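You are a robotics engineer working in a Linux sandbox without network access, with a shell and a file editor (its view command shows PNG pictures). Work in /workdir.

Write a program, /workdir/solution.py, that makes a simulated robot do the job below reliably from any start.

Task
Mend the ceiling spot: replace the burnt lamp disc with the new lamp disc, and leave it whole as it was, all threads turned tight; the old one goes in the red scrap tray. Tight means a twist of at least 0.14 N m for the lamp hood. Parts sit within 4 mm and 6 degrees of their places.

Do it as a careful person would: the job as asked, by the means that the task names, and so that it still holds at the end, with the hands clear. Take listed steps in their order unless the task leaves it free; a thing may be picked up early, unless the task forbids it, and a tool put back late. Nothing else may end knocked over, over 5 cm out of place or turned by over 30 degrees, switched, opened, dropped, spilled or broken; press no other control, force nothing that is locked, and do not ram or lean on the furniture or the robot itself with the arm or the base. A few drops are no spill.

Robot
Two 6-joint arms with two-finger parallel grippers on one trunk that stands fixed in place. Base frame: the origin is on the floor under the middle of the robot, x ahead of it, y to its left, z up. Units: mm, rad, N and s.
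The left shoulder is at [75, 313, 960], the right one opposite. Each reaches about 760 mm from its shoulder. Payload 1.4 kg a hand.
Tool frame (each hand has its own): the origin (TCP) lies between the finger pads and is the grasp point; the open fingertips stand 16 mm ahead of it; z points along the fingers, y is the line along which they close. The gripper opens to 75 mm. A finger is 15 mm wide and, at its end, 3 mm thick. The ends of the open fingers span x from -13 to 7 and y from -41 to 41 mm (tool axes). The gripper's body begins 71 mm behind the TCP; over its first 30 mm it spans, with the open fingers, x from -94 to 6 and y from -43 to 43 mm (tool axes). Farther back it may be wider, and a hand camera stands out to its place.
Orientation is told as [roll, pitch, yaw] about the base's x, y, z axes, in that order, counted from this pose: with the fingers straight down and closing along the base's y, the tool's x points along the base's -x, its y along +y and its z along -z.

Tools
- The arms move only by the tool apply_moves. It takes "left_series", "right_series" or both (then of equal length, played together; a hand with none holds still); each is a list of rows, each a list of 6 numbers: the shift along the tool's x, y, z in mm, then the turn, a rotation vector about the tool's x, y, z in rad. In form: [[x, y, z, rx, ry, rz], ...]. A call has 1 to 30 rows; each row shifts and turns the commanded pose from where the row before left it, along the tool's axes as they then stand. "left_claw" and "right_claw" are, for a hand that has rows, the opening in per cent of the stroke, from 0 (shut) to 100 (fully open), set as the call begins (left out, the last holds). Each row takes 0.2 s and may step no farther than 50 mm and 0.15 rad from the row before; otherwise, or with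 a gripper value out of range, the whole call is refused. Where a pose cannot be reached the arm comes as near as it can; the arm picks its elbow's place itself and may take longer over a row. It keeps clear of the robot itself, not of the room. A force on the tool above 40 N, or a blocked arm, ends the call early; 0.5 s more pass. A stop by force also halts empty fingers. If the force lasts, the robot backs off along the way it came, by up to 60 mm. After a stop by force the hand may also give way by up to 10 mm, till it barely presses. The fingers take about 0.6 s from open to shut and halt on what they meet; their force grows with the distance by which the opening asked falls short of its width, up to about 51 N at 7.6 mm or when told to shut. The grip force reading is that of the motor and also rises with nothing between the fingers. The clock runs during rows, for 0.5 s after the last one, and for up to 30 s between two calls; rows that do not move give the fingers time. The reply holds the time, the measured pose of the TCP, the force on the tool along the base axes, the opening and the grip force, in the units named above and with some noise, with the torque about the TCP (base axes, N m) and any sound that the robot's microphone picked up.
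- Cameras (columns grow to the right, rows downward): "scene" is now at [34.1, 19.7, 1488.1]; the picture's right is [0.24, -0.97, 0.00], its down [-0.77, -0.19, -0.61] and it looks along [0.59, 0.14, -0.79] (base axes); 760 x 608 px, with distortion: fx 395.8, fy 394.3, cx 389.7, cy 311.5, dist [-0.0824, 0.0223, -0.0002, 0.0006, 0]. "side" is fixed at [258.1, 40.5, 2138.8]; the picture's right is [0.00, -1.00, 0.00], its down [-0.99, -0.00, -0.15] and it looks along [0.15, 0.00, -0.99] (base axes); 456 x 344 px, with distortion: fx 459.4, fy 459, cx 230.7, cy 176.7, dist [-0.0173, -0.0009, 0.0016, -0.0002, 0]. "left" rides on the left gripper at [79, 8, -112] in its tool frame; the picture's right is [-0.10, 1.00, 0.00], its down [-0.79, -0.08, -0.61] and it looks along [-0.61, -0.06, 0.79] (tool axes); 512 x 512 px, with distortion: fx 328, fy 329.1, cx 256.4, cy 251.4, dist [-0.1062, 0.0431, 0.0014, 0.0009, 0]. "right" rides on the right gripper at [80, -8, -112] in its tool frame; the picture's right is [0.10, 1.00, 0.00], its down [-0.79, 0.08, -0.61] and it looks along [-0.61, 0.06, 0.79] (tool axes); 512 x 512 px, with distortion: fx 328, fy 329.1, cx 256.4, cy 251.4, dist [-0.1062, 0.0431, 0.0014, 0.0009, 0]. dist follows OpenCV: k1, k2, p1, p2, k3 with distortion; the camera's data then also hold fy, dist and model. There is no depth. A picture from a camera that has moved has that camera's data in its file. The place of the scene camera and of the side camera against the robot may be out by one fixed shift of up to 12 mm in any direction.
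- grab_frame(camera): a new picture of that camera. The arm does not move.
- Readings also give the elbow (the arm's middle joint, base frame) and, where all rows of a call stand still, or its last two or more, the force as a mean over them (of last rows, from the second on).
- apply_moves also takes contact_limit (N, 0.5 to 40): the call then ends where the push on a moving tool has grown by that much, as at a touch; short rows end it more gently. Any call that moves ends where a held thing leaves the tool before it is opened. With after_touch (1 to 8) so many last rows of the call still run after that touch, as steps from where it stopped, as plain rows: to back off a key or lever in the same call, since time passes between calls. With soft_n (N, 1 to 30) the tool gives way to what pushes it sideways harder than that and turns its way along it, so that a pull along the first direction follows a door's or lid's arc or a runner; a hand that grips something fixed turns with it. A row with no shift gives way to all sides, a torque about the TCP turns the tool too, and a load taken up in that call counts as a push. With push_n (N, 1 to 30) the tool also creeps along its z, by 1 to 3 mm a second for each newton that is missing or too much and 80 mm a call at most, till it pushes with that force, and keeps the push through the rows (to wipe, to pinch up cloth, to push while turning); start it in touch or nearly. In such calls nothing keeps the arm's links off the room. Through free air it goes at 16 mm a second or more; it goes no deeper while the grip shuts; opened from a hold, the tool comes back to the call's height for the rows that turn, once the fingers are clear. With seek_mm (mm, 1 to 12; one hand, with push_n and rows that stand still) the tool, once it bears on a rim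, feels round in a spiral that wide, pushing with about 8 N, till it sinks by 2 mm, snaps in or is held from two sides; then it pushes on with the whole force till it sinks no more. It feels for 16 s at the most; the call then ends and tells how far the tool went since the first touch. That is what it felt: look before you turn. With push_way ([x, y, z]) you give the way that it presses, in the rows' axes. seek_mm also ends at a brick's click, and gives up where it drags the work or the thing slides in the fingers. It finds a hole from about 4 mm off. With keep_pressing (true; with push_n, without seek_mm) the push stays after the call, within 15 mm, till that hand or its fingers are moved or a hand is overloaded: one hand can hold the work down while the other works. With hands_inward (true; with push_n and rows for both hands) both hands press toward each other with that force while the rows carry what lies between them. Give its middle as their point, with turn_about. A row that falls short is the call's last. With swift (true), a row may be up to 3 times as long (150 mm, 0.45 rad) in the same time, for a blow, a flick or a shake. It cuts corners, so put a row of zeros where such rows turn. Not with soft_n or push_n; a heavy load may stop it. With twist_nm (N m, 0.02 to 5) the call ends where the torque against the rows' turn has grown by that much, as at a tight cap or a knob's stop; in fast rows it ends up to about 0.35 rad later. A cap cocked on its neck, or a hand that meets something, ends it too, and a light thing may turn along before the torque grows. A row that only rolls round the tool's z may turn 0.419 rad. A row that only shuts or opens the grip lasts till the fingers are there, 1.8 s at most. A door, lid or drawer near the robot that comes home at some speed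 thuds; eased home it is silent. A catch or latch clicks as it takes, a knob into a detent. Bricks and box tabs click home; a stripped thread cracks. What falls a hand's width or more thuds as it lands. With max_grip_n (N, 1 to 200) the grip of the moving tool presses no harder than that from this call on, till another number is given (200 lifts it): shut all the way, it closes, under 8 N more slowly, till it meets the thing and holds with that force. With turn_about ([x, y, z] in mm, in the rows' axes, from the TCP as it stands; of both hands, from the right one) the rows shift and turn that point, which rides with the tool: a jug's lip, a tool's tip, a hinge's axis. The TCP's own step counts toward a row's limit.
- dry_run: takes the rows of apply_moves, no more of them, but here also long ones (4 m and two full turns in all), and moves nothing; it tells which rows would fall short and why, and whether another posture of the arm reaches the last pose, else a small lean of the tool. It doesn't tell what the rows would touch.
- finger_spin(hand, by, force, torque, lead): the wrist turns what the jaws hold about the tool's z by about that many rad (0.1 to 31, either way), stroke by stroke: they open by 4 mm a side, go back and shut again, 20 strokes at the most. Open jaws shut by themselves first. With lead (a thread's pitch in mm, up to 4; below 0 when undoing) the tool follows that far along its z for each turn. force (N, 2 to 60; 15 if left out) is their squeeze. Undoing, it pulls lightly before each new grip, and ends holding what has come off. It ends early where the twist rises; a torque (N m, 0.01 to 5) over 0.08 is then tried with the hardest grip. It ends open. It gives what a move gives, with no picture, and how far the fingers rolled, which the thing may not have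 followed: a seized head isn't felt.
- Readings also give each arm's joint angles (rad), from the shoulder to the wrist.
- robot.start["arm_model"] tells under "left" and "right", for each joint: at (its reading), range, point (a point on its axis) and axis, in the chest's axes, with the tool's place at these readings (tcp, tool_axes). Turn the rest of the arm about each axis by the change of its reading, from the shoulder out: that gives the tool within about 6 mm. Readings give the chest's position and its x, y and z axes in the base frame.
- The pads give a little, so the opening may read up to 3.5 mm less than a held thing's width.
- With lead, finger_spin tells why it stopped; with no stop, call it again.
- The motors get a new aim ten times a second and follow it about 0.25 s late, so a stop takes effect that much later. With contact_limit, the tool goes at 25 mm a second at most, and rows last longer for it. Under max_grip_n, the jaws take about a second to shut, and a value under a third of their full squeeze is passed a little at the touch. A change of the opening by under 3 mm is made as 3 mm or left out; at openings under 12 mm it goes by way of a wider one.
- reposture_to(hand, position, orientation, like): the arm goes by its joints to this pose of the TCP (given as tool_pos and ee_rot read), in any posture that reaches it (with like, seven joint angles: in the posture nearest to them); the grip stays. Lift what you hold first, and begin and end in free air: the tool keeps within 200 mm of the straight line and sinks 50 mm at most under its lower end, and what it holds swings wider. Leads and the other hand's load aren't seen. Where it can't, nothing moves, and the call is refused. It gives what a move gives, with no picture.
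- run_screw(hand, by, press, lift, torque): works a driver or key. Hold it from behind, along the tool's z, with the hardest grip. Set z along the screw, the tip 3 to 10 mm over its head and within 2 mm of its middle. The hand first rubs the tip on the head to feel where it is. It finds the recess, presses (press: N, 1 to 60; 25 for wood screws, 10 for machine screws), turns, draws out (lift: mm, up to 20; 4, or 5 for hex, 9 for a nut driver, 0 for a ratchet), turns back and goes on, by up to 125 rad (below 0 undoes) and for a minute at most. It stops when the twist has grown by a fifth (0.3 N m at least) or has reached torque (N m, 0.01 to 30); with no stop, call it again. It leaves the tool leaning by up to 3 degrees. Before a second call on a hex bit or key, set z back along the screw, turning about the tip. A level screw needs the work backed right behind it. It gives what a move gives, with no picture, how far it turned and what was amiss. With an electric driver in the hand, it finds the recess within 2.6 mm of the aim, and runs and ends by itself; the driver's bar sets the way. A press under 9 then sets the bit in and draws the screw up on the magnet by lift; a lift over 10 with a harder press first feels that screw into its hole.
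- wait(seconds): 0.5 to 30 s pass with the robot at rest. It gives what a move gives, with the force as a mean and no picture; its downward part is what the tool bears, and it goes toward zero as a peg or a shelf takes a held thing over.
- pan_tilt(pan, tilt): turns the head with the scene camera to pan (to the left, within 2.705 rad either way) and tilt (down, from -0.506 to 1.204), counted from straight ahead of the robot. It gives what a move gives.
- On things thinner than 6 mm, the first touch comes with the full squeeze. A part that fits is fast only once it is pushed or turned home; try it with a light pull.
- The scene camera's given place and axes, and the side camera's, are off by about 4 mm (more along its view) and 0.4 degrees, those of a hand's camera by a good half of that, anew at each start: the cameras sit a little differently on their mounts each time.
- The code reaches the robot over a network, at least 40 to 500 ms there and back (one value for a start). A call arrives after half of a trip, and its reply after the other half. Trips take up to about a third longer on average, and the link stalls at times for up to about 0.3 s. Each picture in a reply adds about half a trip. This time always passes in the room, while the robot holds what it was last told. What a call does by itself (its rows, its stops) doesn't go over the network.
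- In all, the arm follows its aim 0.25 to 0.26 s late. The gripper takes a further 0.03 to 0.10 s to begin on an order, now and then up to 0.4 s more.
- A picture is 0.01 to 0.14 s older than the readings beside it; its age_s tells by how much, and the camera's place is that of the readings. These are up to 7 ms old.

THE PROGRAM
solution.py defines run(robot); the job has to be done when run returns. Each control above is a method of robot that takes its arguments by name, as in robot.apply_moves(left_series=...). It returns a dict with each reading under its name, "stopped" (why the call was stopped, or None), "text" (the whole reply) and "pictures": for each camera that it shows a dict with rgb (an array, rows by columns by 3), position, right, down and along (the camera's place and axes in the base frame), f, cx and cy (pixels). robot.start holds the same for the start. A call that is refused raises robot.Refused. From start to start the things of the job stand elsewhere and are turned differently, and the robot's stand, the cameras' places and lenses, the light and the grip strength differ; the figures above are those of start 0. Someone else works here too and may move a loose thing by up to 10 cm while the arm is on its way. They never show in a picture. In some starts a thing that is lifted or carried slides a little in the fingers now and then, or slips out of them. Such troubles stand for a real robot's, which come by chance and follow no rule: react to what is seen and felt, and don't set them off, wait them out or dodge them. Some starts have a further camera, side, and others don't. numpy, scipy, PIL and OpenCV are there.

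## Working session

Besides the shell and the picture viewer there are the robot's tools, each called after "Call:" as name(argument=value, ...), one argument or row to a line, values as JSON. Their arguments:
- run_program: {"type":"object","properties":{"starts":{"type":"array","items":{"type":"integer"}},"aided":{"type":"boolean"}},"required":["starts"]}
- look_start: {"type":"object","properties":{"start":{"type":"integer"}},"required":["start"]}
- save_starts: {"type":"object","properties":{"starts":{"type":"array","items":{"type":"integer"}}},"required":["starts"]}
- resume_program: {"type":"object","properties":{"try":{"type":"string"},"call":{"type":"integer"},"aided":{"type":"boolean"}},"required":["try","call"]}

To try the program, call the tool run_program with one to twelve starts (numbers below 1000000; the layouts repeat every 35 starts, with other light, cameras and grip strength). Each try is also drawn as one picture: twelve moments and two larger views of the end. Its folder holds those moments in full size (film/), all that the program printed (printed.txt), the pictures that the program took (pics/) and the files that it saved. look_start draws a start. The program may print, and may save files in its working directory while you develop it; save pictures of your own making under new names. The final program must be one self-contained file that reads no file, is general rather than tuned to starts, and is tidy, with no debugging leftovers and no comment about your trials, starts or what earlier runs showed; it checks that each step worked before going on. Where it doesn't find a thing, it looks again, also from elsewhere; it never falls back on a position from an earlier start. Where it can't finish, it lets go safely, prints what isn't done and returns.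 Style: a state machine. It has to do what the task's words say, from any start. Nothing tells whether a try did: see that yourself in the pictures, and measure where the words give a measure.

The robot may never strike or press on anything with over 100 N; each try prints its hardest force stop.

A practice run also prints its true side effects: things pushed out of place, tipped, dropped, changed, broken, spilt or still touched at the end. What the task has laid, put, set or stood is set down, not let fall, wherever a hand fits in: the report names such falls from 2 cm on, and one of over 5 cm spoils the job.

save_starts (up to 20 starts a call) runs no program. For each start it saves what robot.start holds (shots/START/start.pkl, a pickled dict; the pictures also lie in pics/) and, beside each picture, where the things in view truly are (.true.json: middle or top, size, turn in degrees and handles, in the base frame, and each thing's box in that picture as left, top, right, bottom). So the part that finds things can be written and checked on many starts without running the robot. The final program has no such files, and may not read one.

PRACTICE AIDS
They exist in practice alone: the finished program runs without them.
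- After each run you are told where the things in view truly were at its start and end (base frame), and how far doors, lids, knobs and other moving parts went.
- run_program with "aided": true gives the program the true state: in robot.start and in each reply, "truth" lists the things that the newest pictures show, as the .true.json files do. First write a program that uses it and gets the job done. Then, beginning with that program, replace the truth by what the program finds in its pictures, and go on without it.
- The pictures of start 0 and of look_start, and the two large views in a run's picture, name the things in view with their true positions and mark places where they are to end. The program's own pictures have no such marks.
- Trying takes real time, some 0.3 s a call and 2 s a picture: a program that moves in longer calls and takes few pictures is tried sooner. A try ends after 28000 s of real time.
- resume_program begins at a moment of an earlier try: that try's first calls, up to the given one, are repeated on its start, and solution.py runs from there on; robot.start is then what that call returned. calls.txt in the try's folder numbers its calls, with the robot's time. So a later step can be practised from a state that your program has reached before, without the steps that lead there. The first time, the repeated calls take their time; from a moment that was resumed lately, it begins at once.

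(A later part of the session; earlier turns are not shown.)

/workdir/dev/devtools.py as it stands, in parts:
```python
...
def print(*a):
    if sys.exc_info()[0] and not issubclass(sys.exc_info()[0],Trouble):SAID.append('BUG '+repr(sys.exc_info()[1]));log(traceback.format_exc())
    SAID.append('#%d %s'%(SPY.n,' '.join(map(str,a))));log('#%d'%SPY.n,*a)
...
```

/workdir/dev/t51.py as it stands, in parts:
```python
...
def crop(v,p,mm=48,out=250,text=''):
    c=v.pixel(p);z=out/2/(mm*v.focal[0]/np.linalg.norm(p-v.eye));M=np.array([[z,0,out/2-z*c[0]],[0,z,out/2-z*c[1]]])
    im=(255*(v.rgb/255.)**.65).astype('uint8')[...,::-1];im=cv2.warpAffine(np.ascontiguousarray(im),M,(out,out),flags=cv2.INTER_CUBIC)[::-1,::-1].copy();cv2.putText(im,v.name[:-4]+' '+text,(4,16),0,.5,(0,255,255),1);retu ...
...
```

Call:
run_program(
  starts=[139,81],
)

```text
start 139: the program ran to its end; ended at 623 s after 324 calls; force stops 0; side effects: none; picture: runs/059_start139/film.png
truly, at the start (base frame, mm): spot lamp base middle [324.0, 152.0, 769.0], turned -42.0 degrees; new lamp disc middle [463.0, -46.0, 749.0], turned -82.0 degrees; frosted lens middle [324.0, 152.0, 830.0], turned -42.0 degrees; louvre middle [324.0, 152.0, 841.0], turned -42.0 degrees; lamp hood middle [324.0, 152.0, 817.0], turned -42.0 degrees; red scrap tray top [544.0, -148.0, 744.0], turned -45.0 degrees; leaflet middle [574.0, 242.0, 873.0], turned -35.0 degrees; scrap tray middle [544.0, -148.0, 751.0], turned -45.0 degrees; press top middle [163.0, 530.0, 750.0], turned -45.0 degrees
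truly, at the end (base frame, mm): spot lamp base middle [324.0, 153.0, 769.0], turned -43.0 degrees; new lamp disc middle [324.0, 153.0, 801.0], turned -35.0 degrees; louvre middle [325.0, 152.0, 841.0], turned -45.0 degrees; lamp hood middle [324.0, 153.0, 817.0], turned 62.0 degrees; burnt lamp disc middle [548.0, -148.0, 753.0], turned -72.0 degrees; red scrap tray top [544.0, -148.0, 744.0], turned -45.0 degrees; press top middle [163.0, 530.0, 750.0], turned -45.0 degrees; pump body middle [-13.0, 550.0, 769.0], turned -45.0 degrees; leaflet middle [574.0, 242.0, 873.0], turned -35.0 degrees; scrap tray middle [544.0, -148.0, 751.0], turned -45.0 degrees; leaflet middle [183.0, 749.0, 873.0], turned -45.0 degrees
Done: the new disc is in, the hood is tight and the burnt disc lies in the tray.

start 81: the program ran to its end; ended at 629 s after 320 calls; force stops 0; side effects: none; picture: runs/059_start81/film.png
truly, at the start (base frame, mm): spot lamp base middle [316.0, 99.0, 769.0], turned -51.0 degrees; new lamp disc middle [209.0, 197.0, 749.0], turned 82.0 degrees; frosted lens middle [316.0, 99.0, 830.0], turned -51.0 degrees; louvre middle [316.0, 99.0, 841.0], turned -51.0 degrees; lamp hood middle [316.0, 99.0, 817.0], turned -51.0 degrees; red scrap tray top [509.0, -113.0, 744.0], turned -45.0 degrees; leaflet middle [479.0, 312.0, 873.0], turned -33.0 degrees; scrap tray middle [509.0, -113.0, 751.0], turned -45.0 degrees; riser pipe middle [74.0, 506.0, 770.0], turned -45.0 degrees
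truly, at the end (base frame, mm): spot lamp base middle [317.0, 97.0, 769.0], turned -53.0 degrees; new lamp disc middle [317.0, 97.0, 801.0], turned 75.0 degrees; frosted lens middle [318.0, 98.0, 830.0], turned -53.0 degrees; louvre middle [318.0, 97.0, 841.0], turned -53.0 degrees; lamp hood middle [317.0, 97.0, 817.0], turned 64.0 degrees; burnt lamp disc middle [513.0, -112.0, 753.0], turned -72.0 degrees; red scrap tray top [509.0, -113.0, 744.0], turned -45.0 degrees; leaflet middle [479.0, 312.0, 873.0], turned -33.0 degrees; riser pipe middle [74.0, 506.0, 770.0], turned -45.0 degrees; press top middle [127.0, 566.0, 750.0], turned -45.0 degrees; vent cap middle [-21.0, 460.0, 748.0], turned -45.0 degrees; scrap tray middle [509.0, -113.0, 751.0], turned -45.0 degrees; pump body middle [-49.0, 586.0, 769.0], turned -45.0 degrees; leaflet middle [147.0, 784.0, 873.0], turned -45.0 degrees
Done: the new disc is in, the hood is tight and the burnt disc lies in the tray.
```

```bash
cd /workdir; md5sum solution.py dev/old/c13/solution_final.py; ls runs | tail -4
```

```text
377e67dbf570296bf2db3271bc2c765e  solution.py
377e67dbf570296bf2db3271bc2c765e  dev/old/c13/solution_final.py
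058_start139
058_start140
059_start139
059_start81
```

Call:
run_program(
  starts=[141,142,143,144,145,146,147,148,149,150,151,152],
)

```text
start 141: the program ran to its end; ended at 557 s after 316 calls; force stops 0; side effects: none; picture: runs/060_start141/film.png
truly, at the start (base frame, mm): spot lamp base middle [350.0, 112.0, 769.0], turned -92.0 degrees; new lamp disc middle [260.0, 262.0, 749.0], turned -88.0 degrees; louvre middle [350.0, 112.0, 841.0], turned -92.0 degrees; lamp hood middle [350.0, 112.0, 817.0], turned -92.0 degrees; red scrap tray top [474.0, -7.0, 744.0], turned -45.0 degrees; leaflet middle [468.0, 379.0, 873.0], turned -27.0 degrees; scrap tray middle [474.0, -7.0, 751.0], turned -45.0 degrees; spout middle [28.0, 521.0, 754.0], turned -5.0 degrees
truly, at the end (base frame, mm): spot lamp base middle [350.0, 112.0, 769.0], turned -94.0 degrees; new lamp disc middle [350.0, 112.0, 801.0], turned -55.0 degrees; louvre middle [351.0, 111.0, 841.0], turned -95.0 degrees; lamp hood middle [350.0, 112.0, 817.0], turned 16.0 degrees; burnt lamp disc middle [477.0, -8.0, 753.0], turned -60.0 degrees; red scrap tray top [474.0, -7.0, 744.0], turned -45.0 degrees; leaflet middle [468.0, 379.0, 873.0], turned -27.0 degrees; spout middle [28.0, 521.0, 754.0], turned -5.0 degrees; vent cap middle [-57.0, 566.0, 748.0], turned -45.0 degrees; scrap tray middle [474.0, -7.0, 751.0], turned -45.0 degrees
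Done: the new disc is in, the hood is tight and the burnt disc lies in the tray.

start 142: the program ran to its end; ended at 590 s after 330 calls; force stops 0; side effects: none; picture: runs/060_start142/film.png
truly, at the start (base frame, mm): spot lamp base middle [437.0, -8.0, 769.0], turned -53.0 degrees; new lamp disc middle [433.0, 181.0, 749.0], turned -98.0 degrees; frosted lens middle [437.0, -8.0, 830.0], turned -53.0 degrees; louvre middle [437.0, -8.0, 841.0], turned -53.0 degrees; lamp hood middle [437.0, -8.0, 817.0], turned -53.0 degrees; red scrap tray top [583.0, 75.0, 744.0], turned 90.0 degrees; scrap tray middle [583.0, 75.0, 751.0], turned 90.0 degrees; spout middle [170.0, 379.0, 754.0], turned -5.0 degrees; leaflet middle [707.0, 277.0, 873.0], turned -37.0 degrees
truly, at the end (base frame, mm): spot lamp base middle [441.0, -10.0, 769.0], turned -52.0 degrees; frosted lens middle [443.0, -10.0, 830.0], turned -40.0 degrees; louvre middle [442.0, -10.0, 841.0], turned -40.0 degrees; lamp hood middle [441.0, -10.0, 817.0], turned 55.0 degrees; burnt lamp disc middle [583.0, 75.0, 753.0], turned -21.0 degrees; red scrap tray top [583.0, 75.0, 744.0], turned 90.0 degrees; riser pipe middle [180.0, 470.0, 770.0], turned -45.0 degrees; spout middle [170.0, 379.0, 754.0], turned -5.0 degrees; press top middle [233.0, 530.0, 750.0], turned -45.0 degrees; pump body middle [57.0, 551.0, 769.0], turned -45.0 degrees; leaflet middle [253.0, 749.0, 873.0], turned -45.0 degrees
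Done: the new disc is in, the hood is tight and the burnt disc lies in the tray.

start 143: the program ran to its end; ended at 620 s after 309 calls; force stops 0; side effects: none; picture: runs/060_start143/film.png
truly, at the start (base frame, mm): spot lamp base middle [494.0, 134.0, 769.0], turned -108.0 degrees; new lamp disc middle [263.0, 151.0, 749.0], turned -41.0 degrees; frosted lens middle [494.0, 134.0, 830.0], turned -108.0 degrees; louvre middle [494.0, 134.0, 841.0], turned -108.0 degrees; lamp hood middle [494.0, 134.0, 817.0], turned -108.0 degrees; red scrap tray top [509.0, -113.0, 744.0], turned -45.0 degrees; scrap tray middle [509.0, -113.0, 751.0], turned -45.0 degrees; leaflet middle [568.0, 346.0, 873.0], turned -45.0 degrees; riser pipe middle [74.0, 506.0, 770.0], turned -45.0 degrees
truly, at the end (base frame, mm): spot lamp base middle [492.0, 137.0, 769.0], turned -107.0 degrees; new lamp disc middle [493.0, 137.0, 801.0], turned -6.0 degrees; frosted lens middle [493.0, 137.0, 830.0], turned -108.0 degrees; louvre middle [493.0, 137.0, 841.0], turned -108.0 degrees; lamp hood middle [492.0, 137.0, 817.0], turned -2.0 degrees; burnt lamp disc middle [511.0, -110.0, 753.0], turned -124.0 degrees; red scrap tray top [509.0, -113.0, 744.0], turned -45.0 degrees; press top middle [127.0, 566.0, 750.0], turned -45.0 degrees; leaflet middle [568.0, 346.0, 873.0], turned -45.0 degrees; scrap tray middle [509.0, -113.0, 751.0], turned -45.0 degrees; pump body middle [-48.0, 586.0, 769.0], turned -45.0 degrees; leaflet middle [148.0, 784.0, 873.0], turned -45.0 degrees
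Done: the new disc is in, the hood is tight and the burnt disc lies in the tray.

start 144: the program ran to its end; ended at 627 s after 329 calls; force stops 0; side effects: none; picture: runs/060_start144/film.png
truly, at the start (base frame, mm): spot lamp base middle [450.0, 38.0, 769.0], turned -68.0 degrees; new lamp disc middle [379.0, 173.0, 749.0], turned 132.0 degrees; frosted lens middle [450.0, 38.0, 830.0], turned -68.0 degrees; louvre middle [450.0, 38.0, 841.0], turned -68.0 degrees; lamp hood middle [450.0, 38.0, 817.0], turned -68.0 degrees; red scrap tray top [615.0, -78.0, 744.0], turned -45.0 degrees; spout middle [170.0, 450.0, 754.0], turned -5.0 degrees; scrap tray middle [615.0, -78.0, 751.0], turned -45.0 degrees; leaflet middle [616.0, 371.0, 873.0], turned -34.0 degrees
truly, at the end (base frame, mm): spot lamp base middle [455.0, 36.0, 769.0], turned -70.0 degrees; new lamp disc middle [455.0, 36.0, 801.0], turned 127.0 degrees; frosted lens middle [454.0, 37.0, 830.0], turned -70.0 degrees; louvre middle [454.0, 38.0, 841.0], turned -71.0 degrees; lamp hood middle [455.0, 36.0, 817.0], turned 39.0 degrees; burnt lamp disc middle [616.0, -79.0, 753.0], turned -73.0 degrees; red scrap tray top [615.0, -78.0, 744.0], turned -45.0 degrees; spout middle [170.0, 450.0, 754.0], turned -5.0 degrees; riser pipe middle [180.0, 541.0, 770.0], turned -45.0 degrees; press top middle [233.0, 601.0, 750.0], turned -45.0 degrees; leaflet middle [616.0, 371.0, 873.0], turned -34.0 degrees
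Done: the new disc is in, the hood is tight and the burnt disc lies in the tray.

start 145: the program ran to its end; ended at 557 s after 313 calls; force stops 0; side effects: none; picture: runs/060_start145/film.png
truly, at the start (base frame, mm): spot lamp base middle [408.0, 230.0, 769.0], turned -86.0 degrees; new lamp disc middle [195.0, 158.0, 749.0], turned -41.0 degrees; frosted lens middle [408.0, 230.0, 830.0], turned -86.0 degrees; louvre middle [408.0, 230.0, 841.0], turned -86.0 degrees; lamp hood middle [408.0, 230.0, 817.0], turned -86.0 degrees; red scrap tray top [509.0, -42.0, 744.0], turned -45.0 degrees; leaflet middle [490.0, 400.0, 873.0], turned -44.0 degrees; scrap tray middle [509.0, -42.0, 751.0], turned -45.0 degrees; riser pipe middle [74.0, 576.0, 770.0], turned -45.0 degrees; press top middle [127.0, 636.0, 750.0], turned -45.0 degrees
truly, at the end (base frame, mm): spot lamp base middle [407.0, 233.0, 769.0], turned -90.0 degrees; new lamp disc middle [408.0, 233.0, 801.0], turned -40.0 degrees; frosted lens middle [408.0, 233.0, 830.0], turned -91.0 degrees; louvre middle [408.0, 233.0, 841.0], turned -95.0 degrees; lamp hood middle [407.0, 233.0, 817.0], turned 17.0 degrees; burnt lamp disc middle [512.0, -39.0, 753.0], turned -90.0 degrees; red scrap tray top [509.0, -42.0, 744.0], turned -45.0 degrees; leaflet middle [490.0, 400.0, 873.0], turned -44.0 degrees; riser pipe middle [74.0, 576.0, 770.0], turned -45.0 degrees; press top middle [127.0, 636.0, 750.0], turned -45.0 degrees; vent cap middle [-21.0, 530.0, 748.0], turned -45.0 degrees; scrap tray middle [509.0, -42.0, 751.0], turned -45.0 degrees
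Done: the new disc is in, the hood is tight and the burnt disc lies in the tray.

start 146: the program ran to its end; ended at 597 s after 327 calls; force stops 0; side effects: none; picture: runs/060_start146/film.png
truly, at the start (base frame, mm): spot lamp base middle [390.0, 25.0, 769.0], turned -45.0 degrees; new lamp disc middle [338.0, 147.0, 749.0], turned 95.0 degrees; frosted lens middle [390.0, 25.0, 830.0], turned -45.0 degrees; louvre middle [390.0, 25.0, 841.0], turned -45.0 degrees; lamp hood middle [390.0, 25.0, 817.0], turned -45.0 degrees; red scrap tray top [545.0, -78.0, 744.0], turned -45.0 degrees; scrap tray middle [545.0, -78.0, 751.0], turned -45.0 degrees; leaflet middle [535.0, 382.0, 873.0], turned -29.0 degrees
truly, at the end (base frame, mm): spot lamp base middle [393.0, 26.0, 769.0], turned -48.0 degrees; new lamp disc middle [393.0, 26.0, 801.0], turned 79.0 degrees; frosted lens middle [394.0, 25.0, 830.0], turned -37.0 degrees; louvre middle [394.0, 25.0, 841.0], turned -42.0 degrees; lamp hood middle [393.0, 26.0, 817.0], turned 59.0 degrees; burnt lamp disc middle [549.0, -77.0, 753.0], turned -52.0 degrees; red scrap tray top [545.0, -78.0, 744.0], turned -45.0 degrees; leaflet middle [535.0, 382.0, 873.0], turned -29.0 degrees; press top middle [162.0, 601.0, 750.0], turned -45.0 degrees; pump body middle [-13.0, 621.0, 769.0], turned -45.0 degrees; scrap tray middle [545.0, -78.0, 751.0], turned -45.0 degrees
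Done: the new disc is in, the hood is tight and the burnt disc lies in the tray.

start 147: the program ran to its end; ended at 579 s after 321 calls; force stops 0; side effects: none; picture: runs/060_start147/film.png
truly, at the start (base frame, mm): spot lamp base middle [541.0, 109.0, 769.0], turned -36.0 degrees; new lamp disc middle [437.0, 64.0, 749.0], turned 38.0 degrees; frosted lens middle [541.0, 109.0, 830.0], turned -36.0 degrees; louvre middle [541.0, 109.0, 841.0], turned -36.0 degrees; lamp hood middle [541.0, 109.0, 817.0], turned -36.0 degrees; red scrap tray top [651.0, -42.0, 744.0], turned -45.0 degrees; spout middle [205.0, 486.0, 754.0], turned -5.0 degrees; scrap tray middle [651.0, -42.0, 751.0], turned -45.0 degrees; leaflet middle [678.0, 319.0, 873.0], turned -25.0 degrees
truly, at the end (base frame, mm): spot lamp base middle [537.0, 113.0, 769.0], turned -34.0 degrees; new lamp disc middle [538.0, 113.0, 801.0], turned 47.0 degrees; frosted lens middle [538.0, 114.0, 830.0], turned -38.0 degrees; louvre middle [538.0, 114.0, 841.0], turned -35.0 degrees; lamp hood middle [537.0, 113.0, 817.0], turned 63.0 degrees; burnt lamp disc middle [646.0, -47.0, 753.0], turned -44.0 degrees; red scrap tray top [651.0, -42.0, 744.0], turned -45.0 degrees; spout middle [205.0, 486.0, 754.0], turned -5.0 degrees; riser pipe middle [215.0, 576.0, 770.0], turned -45.0 degrees; press top middle [268.0, 637.0, 750.0], turned -45.0 degrees; leaflet middle [678.0, 319.0, 873.0], turned -25.0 degrees
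Done: the new disc is in, the hood is tight and the burnt disc lies in the tray.

start 148: the program ran to its end; ended at 591 s after 305 calls; force stops 0; side effects: none; picture: runs/060_start148/film.png
truly, at the start (base frame, mm): spot lamp base middle [431.0, 320.0, 769.0], turned -25.0 degrees; new lamp disc middle [343.0, 143.0, 749.0], turned -46.0 degrees; frosted lens middle [431.0, 320.0, 830.0], turned -25.0 degrees; louvre middle [431.0, 320.0, 841.0], turned -25.0 degrees; lamp hood middle [431.0, 320.0, 817.0], turned -25.0 degrees; red scrap tray top [489.0, 155.0, 744.0], turned -80.0 degrees; scrap tray middle [489.0, 155.0, 751.0], turned -80.0 degrees; leaflet middle [589.0, 423.0, 873.0], turned -47.0 degrees; riser pipe middle [110.0, 612.0, 770.0], turned -45.0 degrees; vent cap middle [14.0, 566.0, 748.0], turned -45.0 degrees; press top middle [163.0, 672.0, 750.0], turned -45.0 degrees
truly, at the end (base frame, mm): spot lamp base middle [431.0, 318.0, 769.0], turned -26.0 degrees; new lamp disc middle [431.0, 318.0, 801.0], turned -19.0 degrees; frosted lens middle [430.0, 319.0, 830.0], turned -44.0 degrees; louvre middle [430.0, 319.0, 841.0], turned -44.0 degrees; lamp hood middle [431.0, 318.0, 817.0], turned 89.0 degrees; burnt lamp disc middle [493.0, 158.0, 753.0], turned -32.0 degrees; red scrap tray top [489.0, 155.0, 744.0], turned -80.0 degrees; riser pipe middle [110.0, 612.0, 770.0], turned -45.0 degrees; vent cap middle [14.0, 566.0, 748.0], turned -45.0 degrees; press top middle [163.0, 672.0, 750.0], turned -45.0 degrees; leaflet middle [589.0, 423.0, 873.0], turned -47.0 degrees; scrap tray middle [489.0, 155.0, 751.0], turned -80.0 degrees
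Done: the new disc is in, the hood is tight and the burnt disc lies in the tray.

start 149: the program ran to its end; ended at 646 s after 319 calls; force stops 0; side effects: none; picture: runs/060_start149/film.png
truly, at the start (base frame, mm): spot lamp base middle [369.0, 194.0, 769.0], turned -8.0 degrees; new lamp disc middle [254.0, 296.0, 749.0], turned 51.0 degrees; frosted lens middle [369.0, 194.0, 830.0], turned -8.0 degrees; louvre middle [369.0, 194.0, 841.0], turned -8.0 degrees; lamp hood middle [369.0, 194.0, 817.0], turned -8.0 degrees; red scrap tray top [509.0, 28.0, 744.0], turned -45.0 degrees; scrap tray middle [509.0, 28.0, 751.0], turned -45.0 degrees; leaflet middle [585.0, 479.0, 873.0], turned -50.0 degrees; spout middle [63.0, 556.0, 754.0], turned -5.0 degrees
truly, at the end (base frame, mm): spot lamp base middle [368.0, 190.0, 769.0], turned -9.0 degrees; new lamp disc middle [368.0, 190.0, 801.0], turned 74.0 degrees; frosted lens middle [368.0, 190.0, 830.0], turned -13.0 degrees; louvre middle [368.0, 191.0, 841.0], turned -12.0 degrees; lamp hood middle [368.0, 190.0, 817.0], turned 105.0 degrees; burnt lamp disc middle [511.0, 31.0, 753.0], turned 7.0 degrees; red scrap tray top [509.0, 28.0, 744.0], turned -45.0 degrees; spout middle [63.0, 556.0, 754.0], turned -5.0 degrees; riser pipe middle [74.0, 647.0, 770.0], turned -45.0 degrees; leaflet middle [585.0, 479.0, 873.0], turned -50.0 degrees; vent cap middle [-21.0, 601.0, 748.0], turned -45.0 degrees; press top middle [127.0, 707.0, 750.0], turned -45.0 degrees
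Done: the new disc is in, the hood is tight and the burnt disc lies in the tray.

start 150: the program ran to its end; ended at 562 s after 307 calls; force stops 0; side effects: none; picture: runs/060_start150/film.png
truly, at the start (base frame, mm): spot lamp base middle [528.0, 109.0, 769.0], turned 5.0 degrees; new lamp disc middle [261.0, 69.0, 749.0], turned -93.0 degrees; frosted lens middle [528.0, 109.0, 830.0], turned 5.0 degrees; louvre middle [528.0, 109.0, 841.0], turned 5.0 degrees; lamp hood middle [528.0, 109.0, 817.0], turned 5.0 degrees; red scrap tray top [509.0, -113.0, 744.0], turned -45.0 degrees; scrap tray middle [509.0, -113.0, 751.0], turned -45.0 degrees; leaflet middle [540.0, 368.0, 873.0], turned -49.0 degrees
truly, at the end (base frame, mm): spot lamp base middle [525.0, 112.0, 769.0], turned 9.0 degrees; new lamp disc middle [525.0, 112.0, 801.0], turned -57.0 degrees; frosted lens middle [526.0, 111.0, 830.0], turned 7.0 degrees; louvre middle [526.0, 111.0, 841.0], turned 10.0 degrees; lamp hood middle [525.0, 112.0, 817.0], turned 123.0 degrees; burnt lamp disc middle [510.0, -114.0, 753.0], turned -9.0 degrees; red scrap tray top [509.0, -113.0, 744.0], turned -45.0 degrees; riser pipe middle [74.0, 506.0, 770.0], turned -45.0 degrees; press top middle [127.0, 566.0, 750.0], turned -45.0 degrees; leaflet middle [540.0, 368.0, 873.0], turned -49.0 degrees; scrap tray middle [509.0, -113.0, 751.0], turned -45.0 degrees; pump body middle [-48.0, 586.0, 769.0], turned -45.0 degrees; leaflet middle [148.0, 784.0, 873.0], turned -45.0 degrees
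Done: the new disc is in, the hood is tight and the burnt disc lies in the tray.

start 151: the program ran to its end; ended at 589 s after 329 calls; force stops 0; side effects: none; picture: runs/060_start151/film.png
truly, at the start (base frame, mm): spot lamp base middle [316.0, 99.0, 769.0], turned -51.0 degrees; new lamp disc middle [209.0, 197.0, 749.0], turned 81.0 degrees; frosted lens middle [316.0, 99.0, 830.0], turned -51.0 degrees; louvre middle [316.0, 99.0, 841.0], turned -51.0 degrees; lamp hood middle [316.0, 99.0, 817.0], turned -51.0 degrees; red scrap tray top [509.0, -113.0, 744.0], turned -45.0 degrees; leaflet middle [479.0, 312.0, 873.0], turned -33.0 degrees; scrap tray middle [509.0, -113.0, 751.0], turned -45.0 degrees; riser pipe middle [74.0, 506.0, 770.0], turned -45.0 degrees
truly, at the end (base frame, mm): spot lamp base middle [314.0, 100.0, 769.0], turned -52.0 degrees; new lamp disc middle [314.0, 99.0, 801.0], turned 73.0 degrees; frosted lens middle [314.0, 99.0, 830.0], turned -53.0 degrees; louvre middle [315.0, 99.0, 841.0], turned -53.0 degrees; lamp hood middle [314.0, 100.0, 817.0], turned 65.0 degrees; burnt lamp disc middle [509.0, -112.0, 753.0], turned -72.0 degrees; red scrap tray top [509.0, -113.0, 744.0], turned -45.0 degrees; leaflet middle [479.0, 312.0, 873.0], turned -33.0 degrees; press top middle [127.0, 566.0, 750.0], turned -45.0 degrees; scrap tray middle [509.0, -113.0, 751.0], turned -45.0 degrees; pump body middle [-48.0, 586.0, 769.0], turned -45.0 degrees; leaflet middle [148.0, 784.0, 873.0], turned -45.0 degrees
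Done: the new disc is in, the hood is tight and the burnt disc lies in the tray.

start 152: the program ran to its end; ended at 646 s after 320 calls; force stops 0; side effects: none; picture: runs/060_start152/film.png
truly, at the start (base frame, mm): spot lamp base middle [383.0, 211.0, 769.0], turned -45.0 degrees; new lamp disc middle [492.0, 42.0, 749.0], turned -80.0 degrees; frosted lens middle [383.0, 211.0, 830.0], turned -45.0 degrees; louvre middle [383.0, 211.0, 841.0], turned -45.0 degrees; lamp hood middle [383.0, 211.0, 817.0], turned -45.0 degrees; red scrap tray top [580.0, -42.0, 744.0], turned -45.0 degrees; leaflet middle [546.0, 377.0, 873.0], turned -28.0 degrees; scrap tray middle [580.0, -42.0, 751.0], turned -45.0 degrees; vent cap middle [49.0, 530.0, 748.0], turned -45.0 degrees
truly, at the end (base frame, mm): spot lamp base middle [373.0, 213.0, 769.0], turned -52.0 degrees; new lamp disc middle [373.0, 214.0, 801.0], turned -63.0 degrees; frosted lens middle [373.0, 214.0, 830.0], turned -27.0 degrees; louvre middle [373.0, 214.0, 841.0], turned -28.0 degrees; lamp hood middle [373.0, 213.0, 817.0], turned 54.0 degrees; burnt lamp disc middle [581.0, -42.0, 753.0], turned -65.0 degrees; red scrap tray top [580.0, -42.0, 744.0], turned -45.0 degrees; leaflet middle [546.0, 377.0, 873.0], turned -28.0 degrees; press top middle [198.0, 636.0, 750.0], turned -45.0 degrees; vent cap middle [49.0, 530.0, 748.0], turned -45.0 degrees; pump body middle [22.0, 657.0, 769.0], turned -45.0 degrees
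Done: the new disc is in, the hood is tight and the burnt disc lies in the tray.
```

```bash
cd /workdir/runs/060_start142; python3 -c "
from PIL import Image, ImageDraw
import glob
names=sorted(glob.glob('pics/*_scene.png'))[2:]
print(names)
o=Image.new('RGB',(4*440,3*330))
for i,n in enumerate(names[:12]):
    m=Image.open(n).convert('RGB').crop((300,220,600,445)).resize((440,330),Image.LANCZOS); ImageDraw.Draw(m).text((4,4),n,fill=(255,255,0)); o.paste(m,((i%4)*440,(i//4)*330))
o.save('/tmp/v142.png')"; cd /workdir; md5sum solution.py runs/060_start1*/solution.py | awk '{print $1}' | sort | uniq -c; grep -n "open(\|pickle\|imwrite\|truth" solution.py
```

```text
['pics/032_scene.png', 'pics/111_scene.png', 'pics/133_scene.png', 'pics/155_scene.png', 'pics/178_scene.png', 'pics/211_scene.png', 'pics/260_scene.png', 'pics/292_scene.png', 'pics/372_scene.png']
     13 377e67dbf570296bf2db3271bc2c765e
```

View /tmp/v142.png

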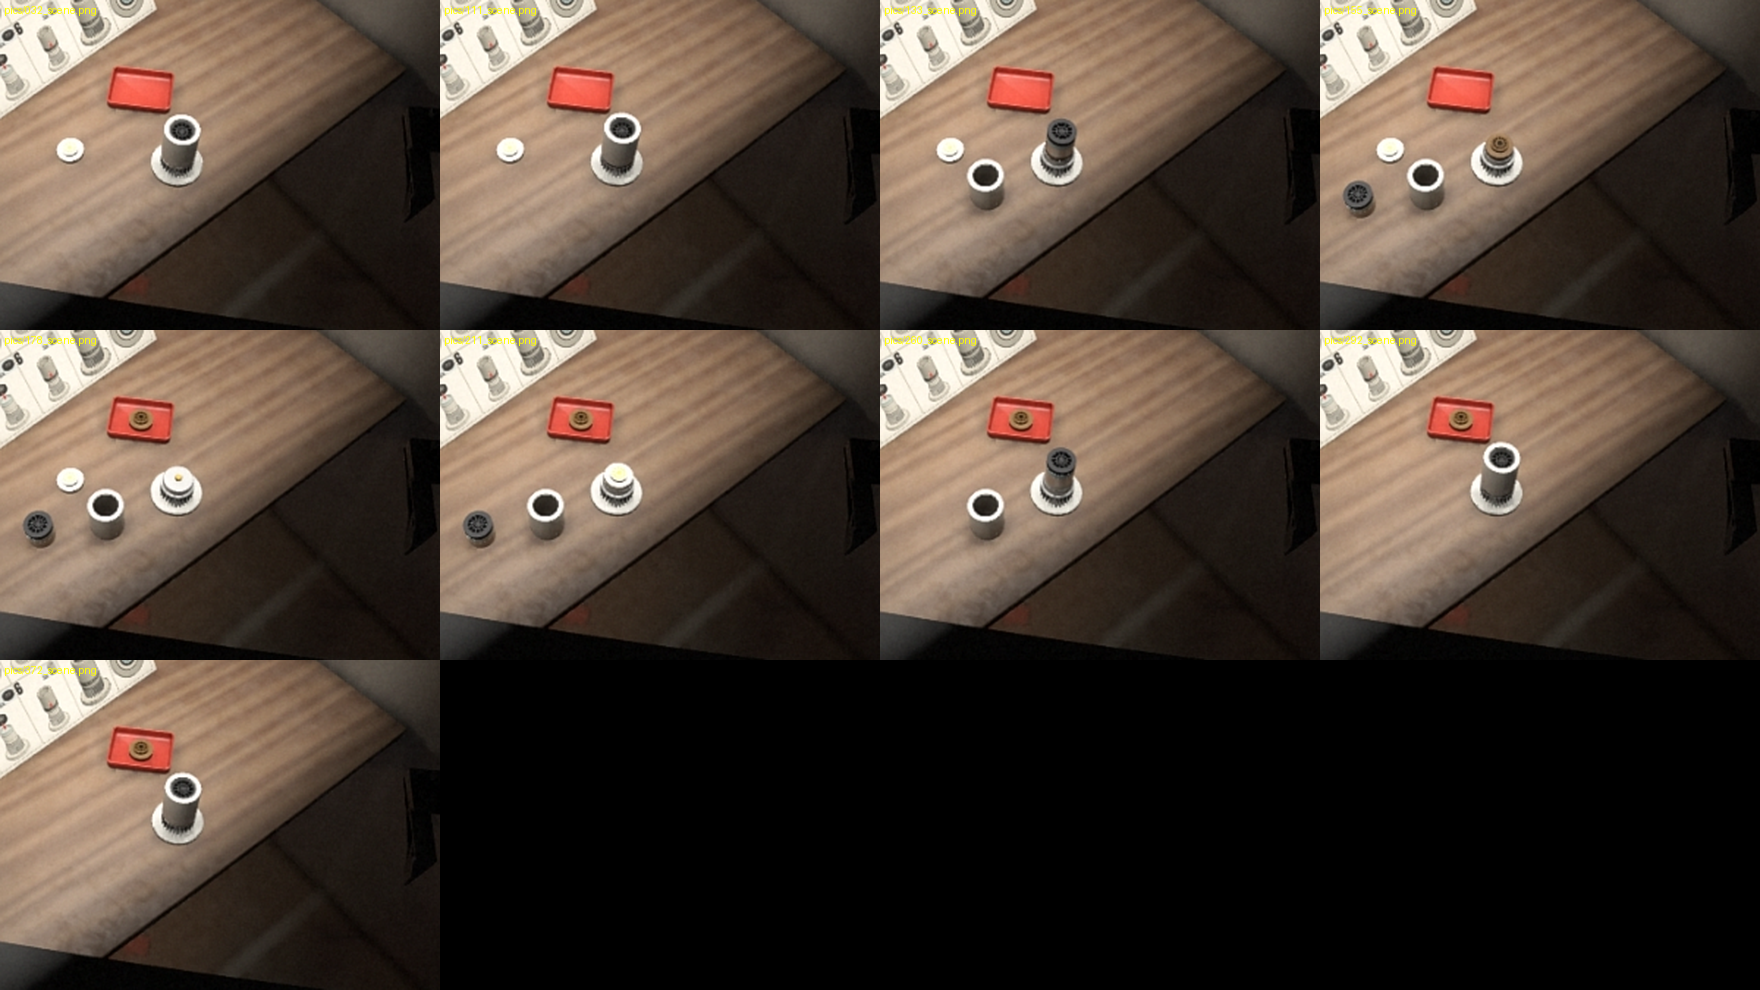

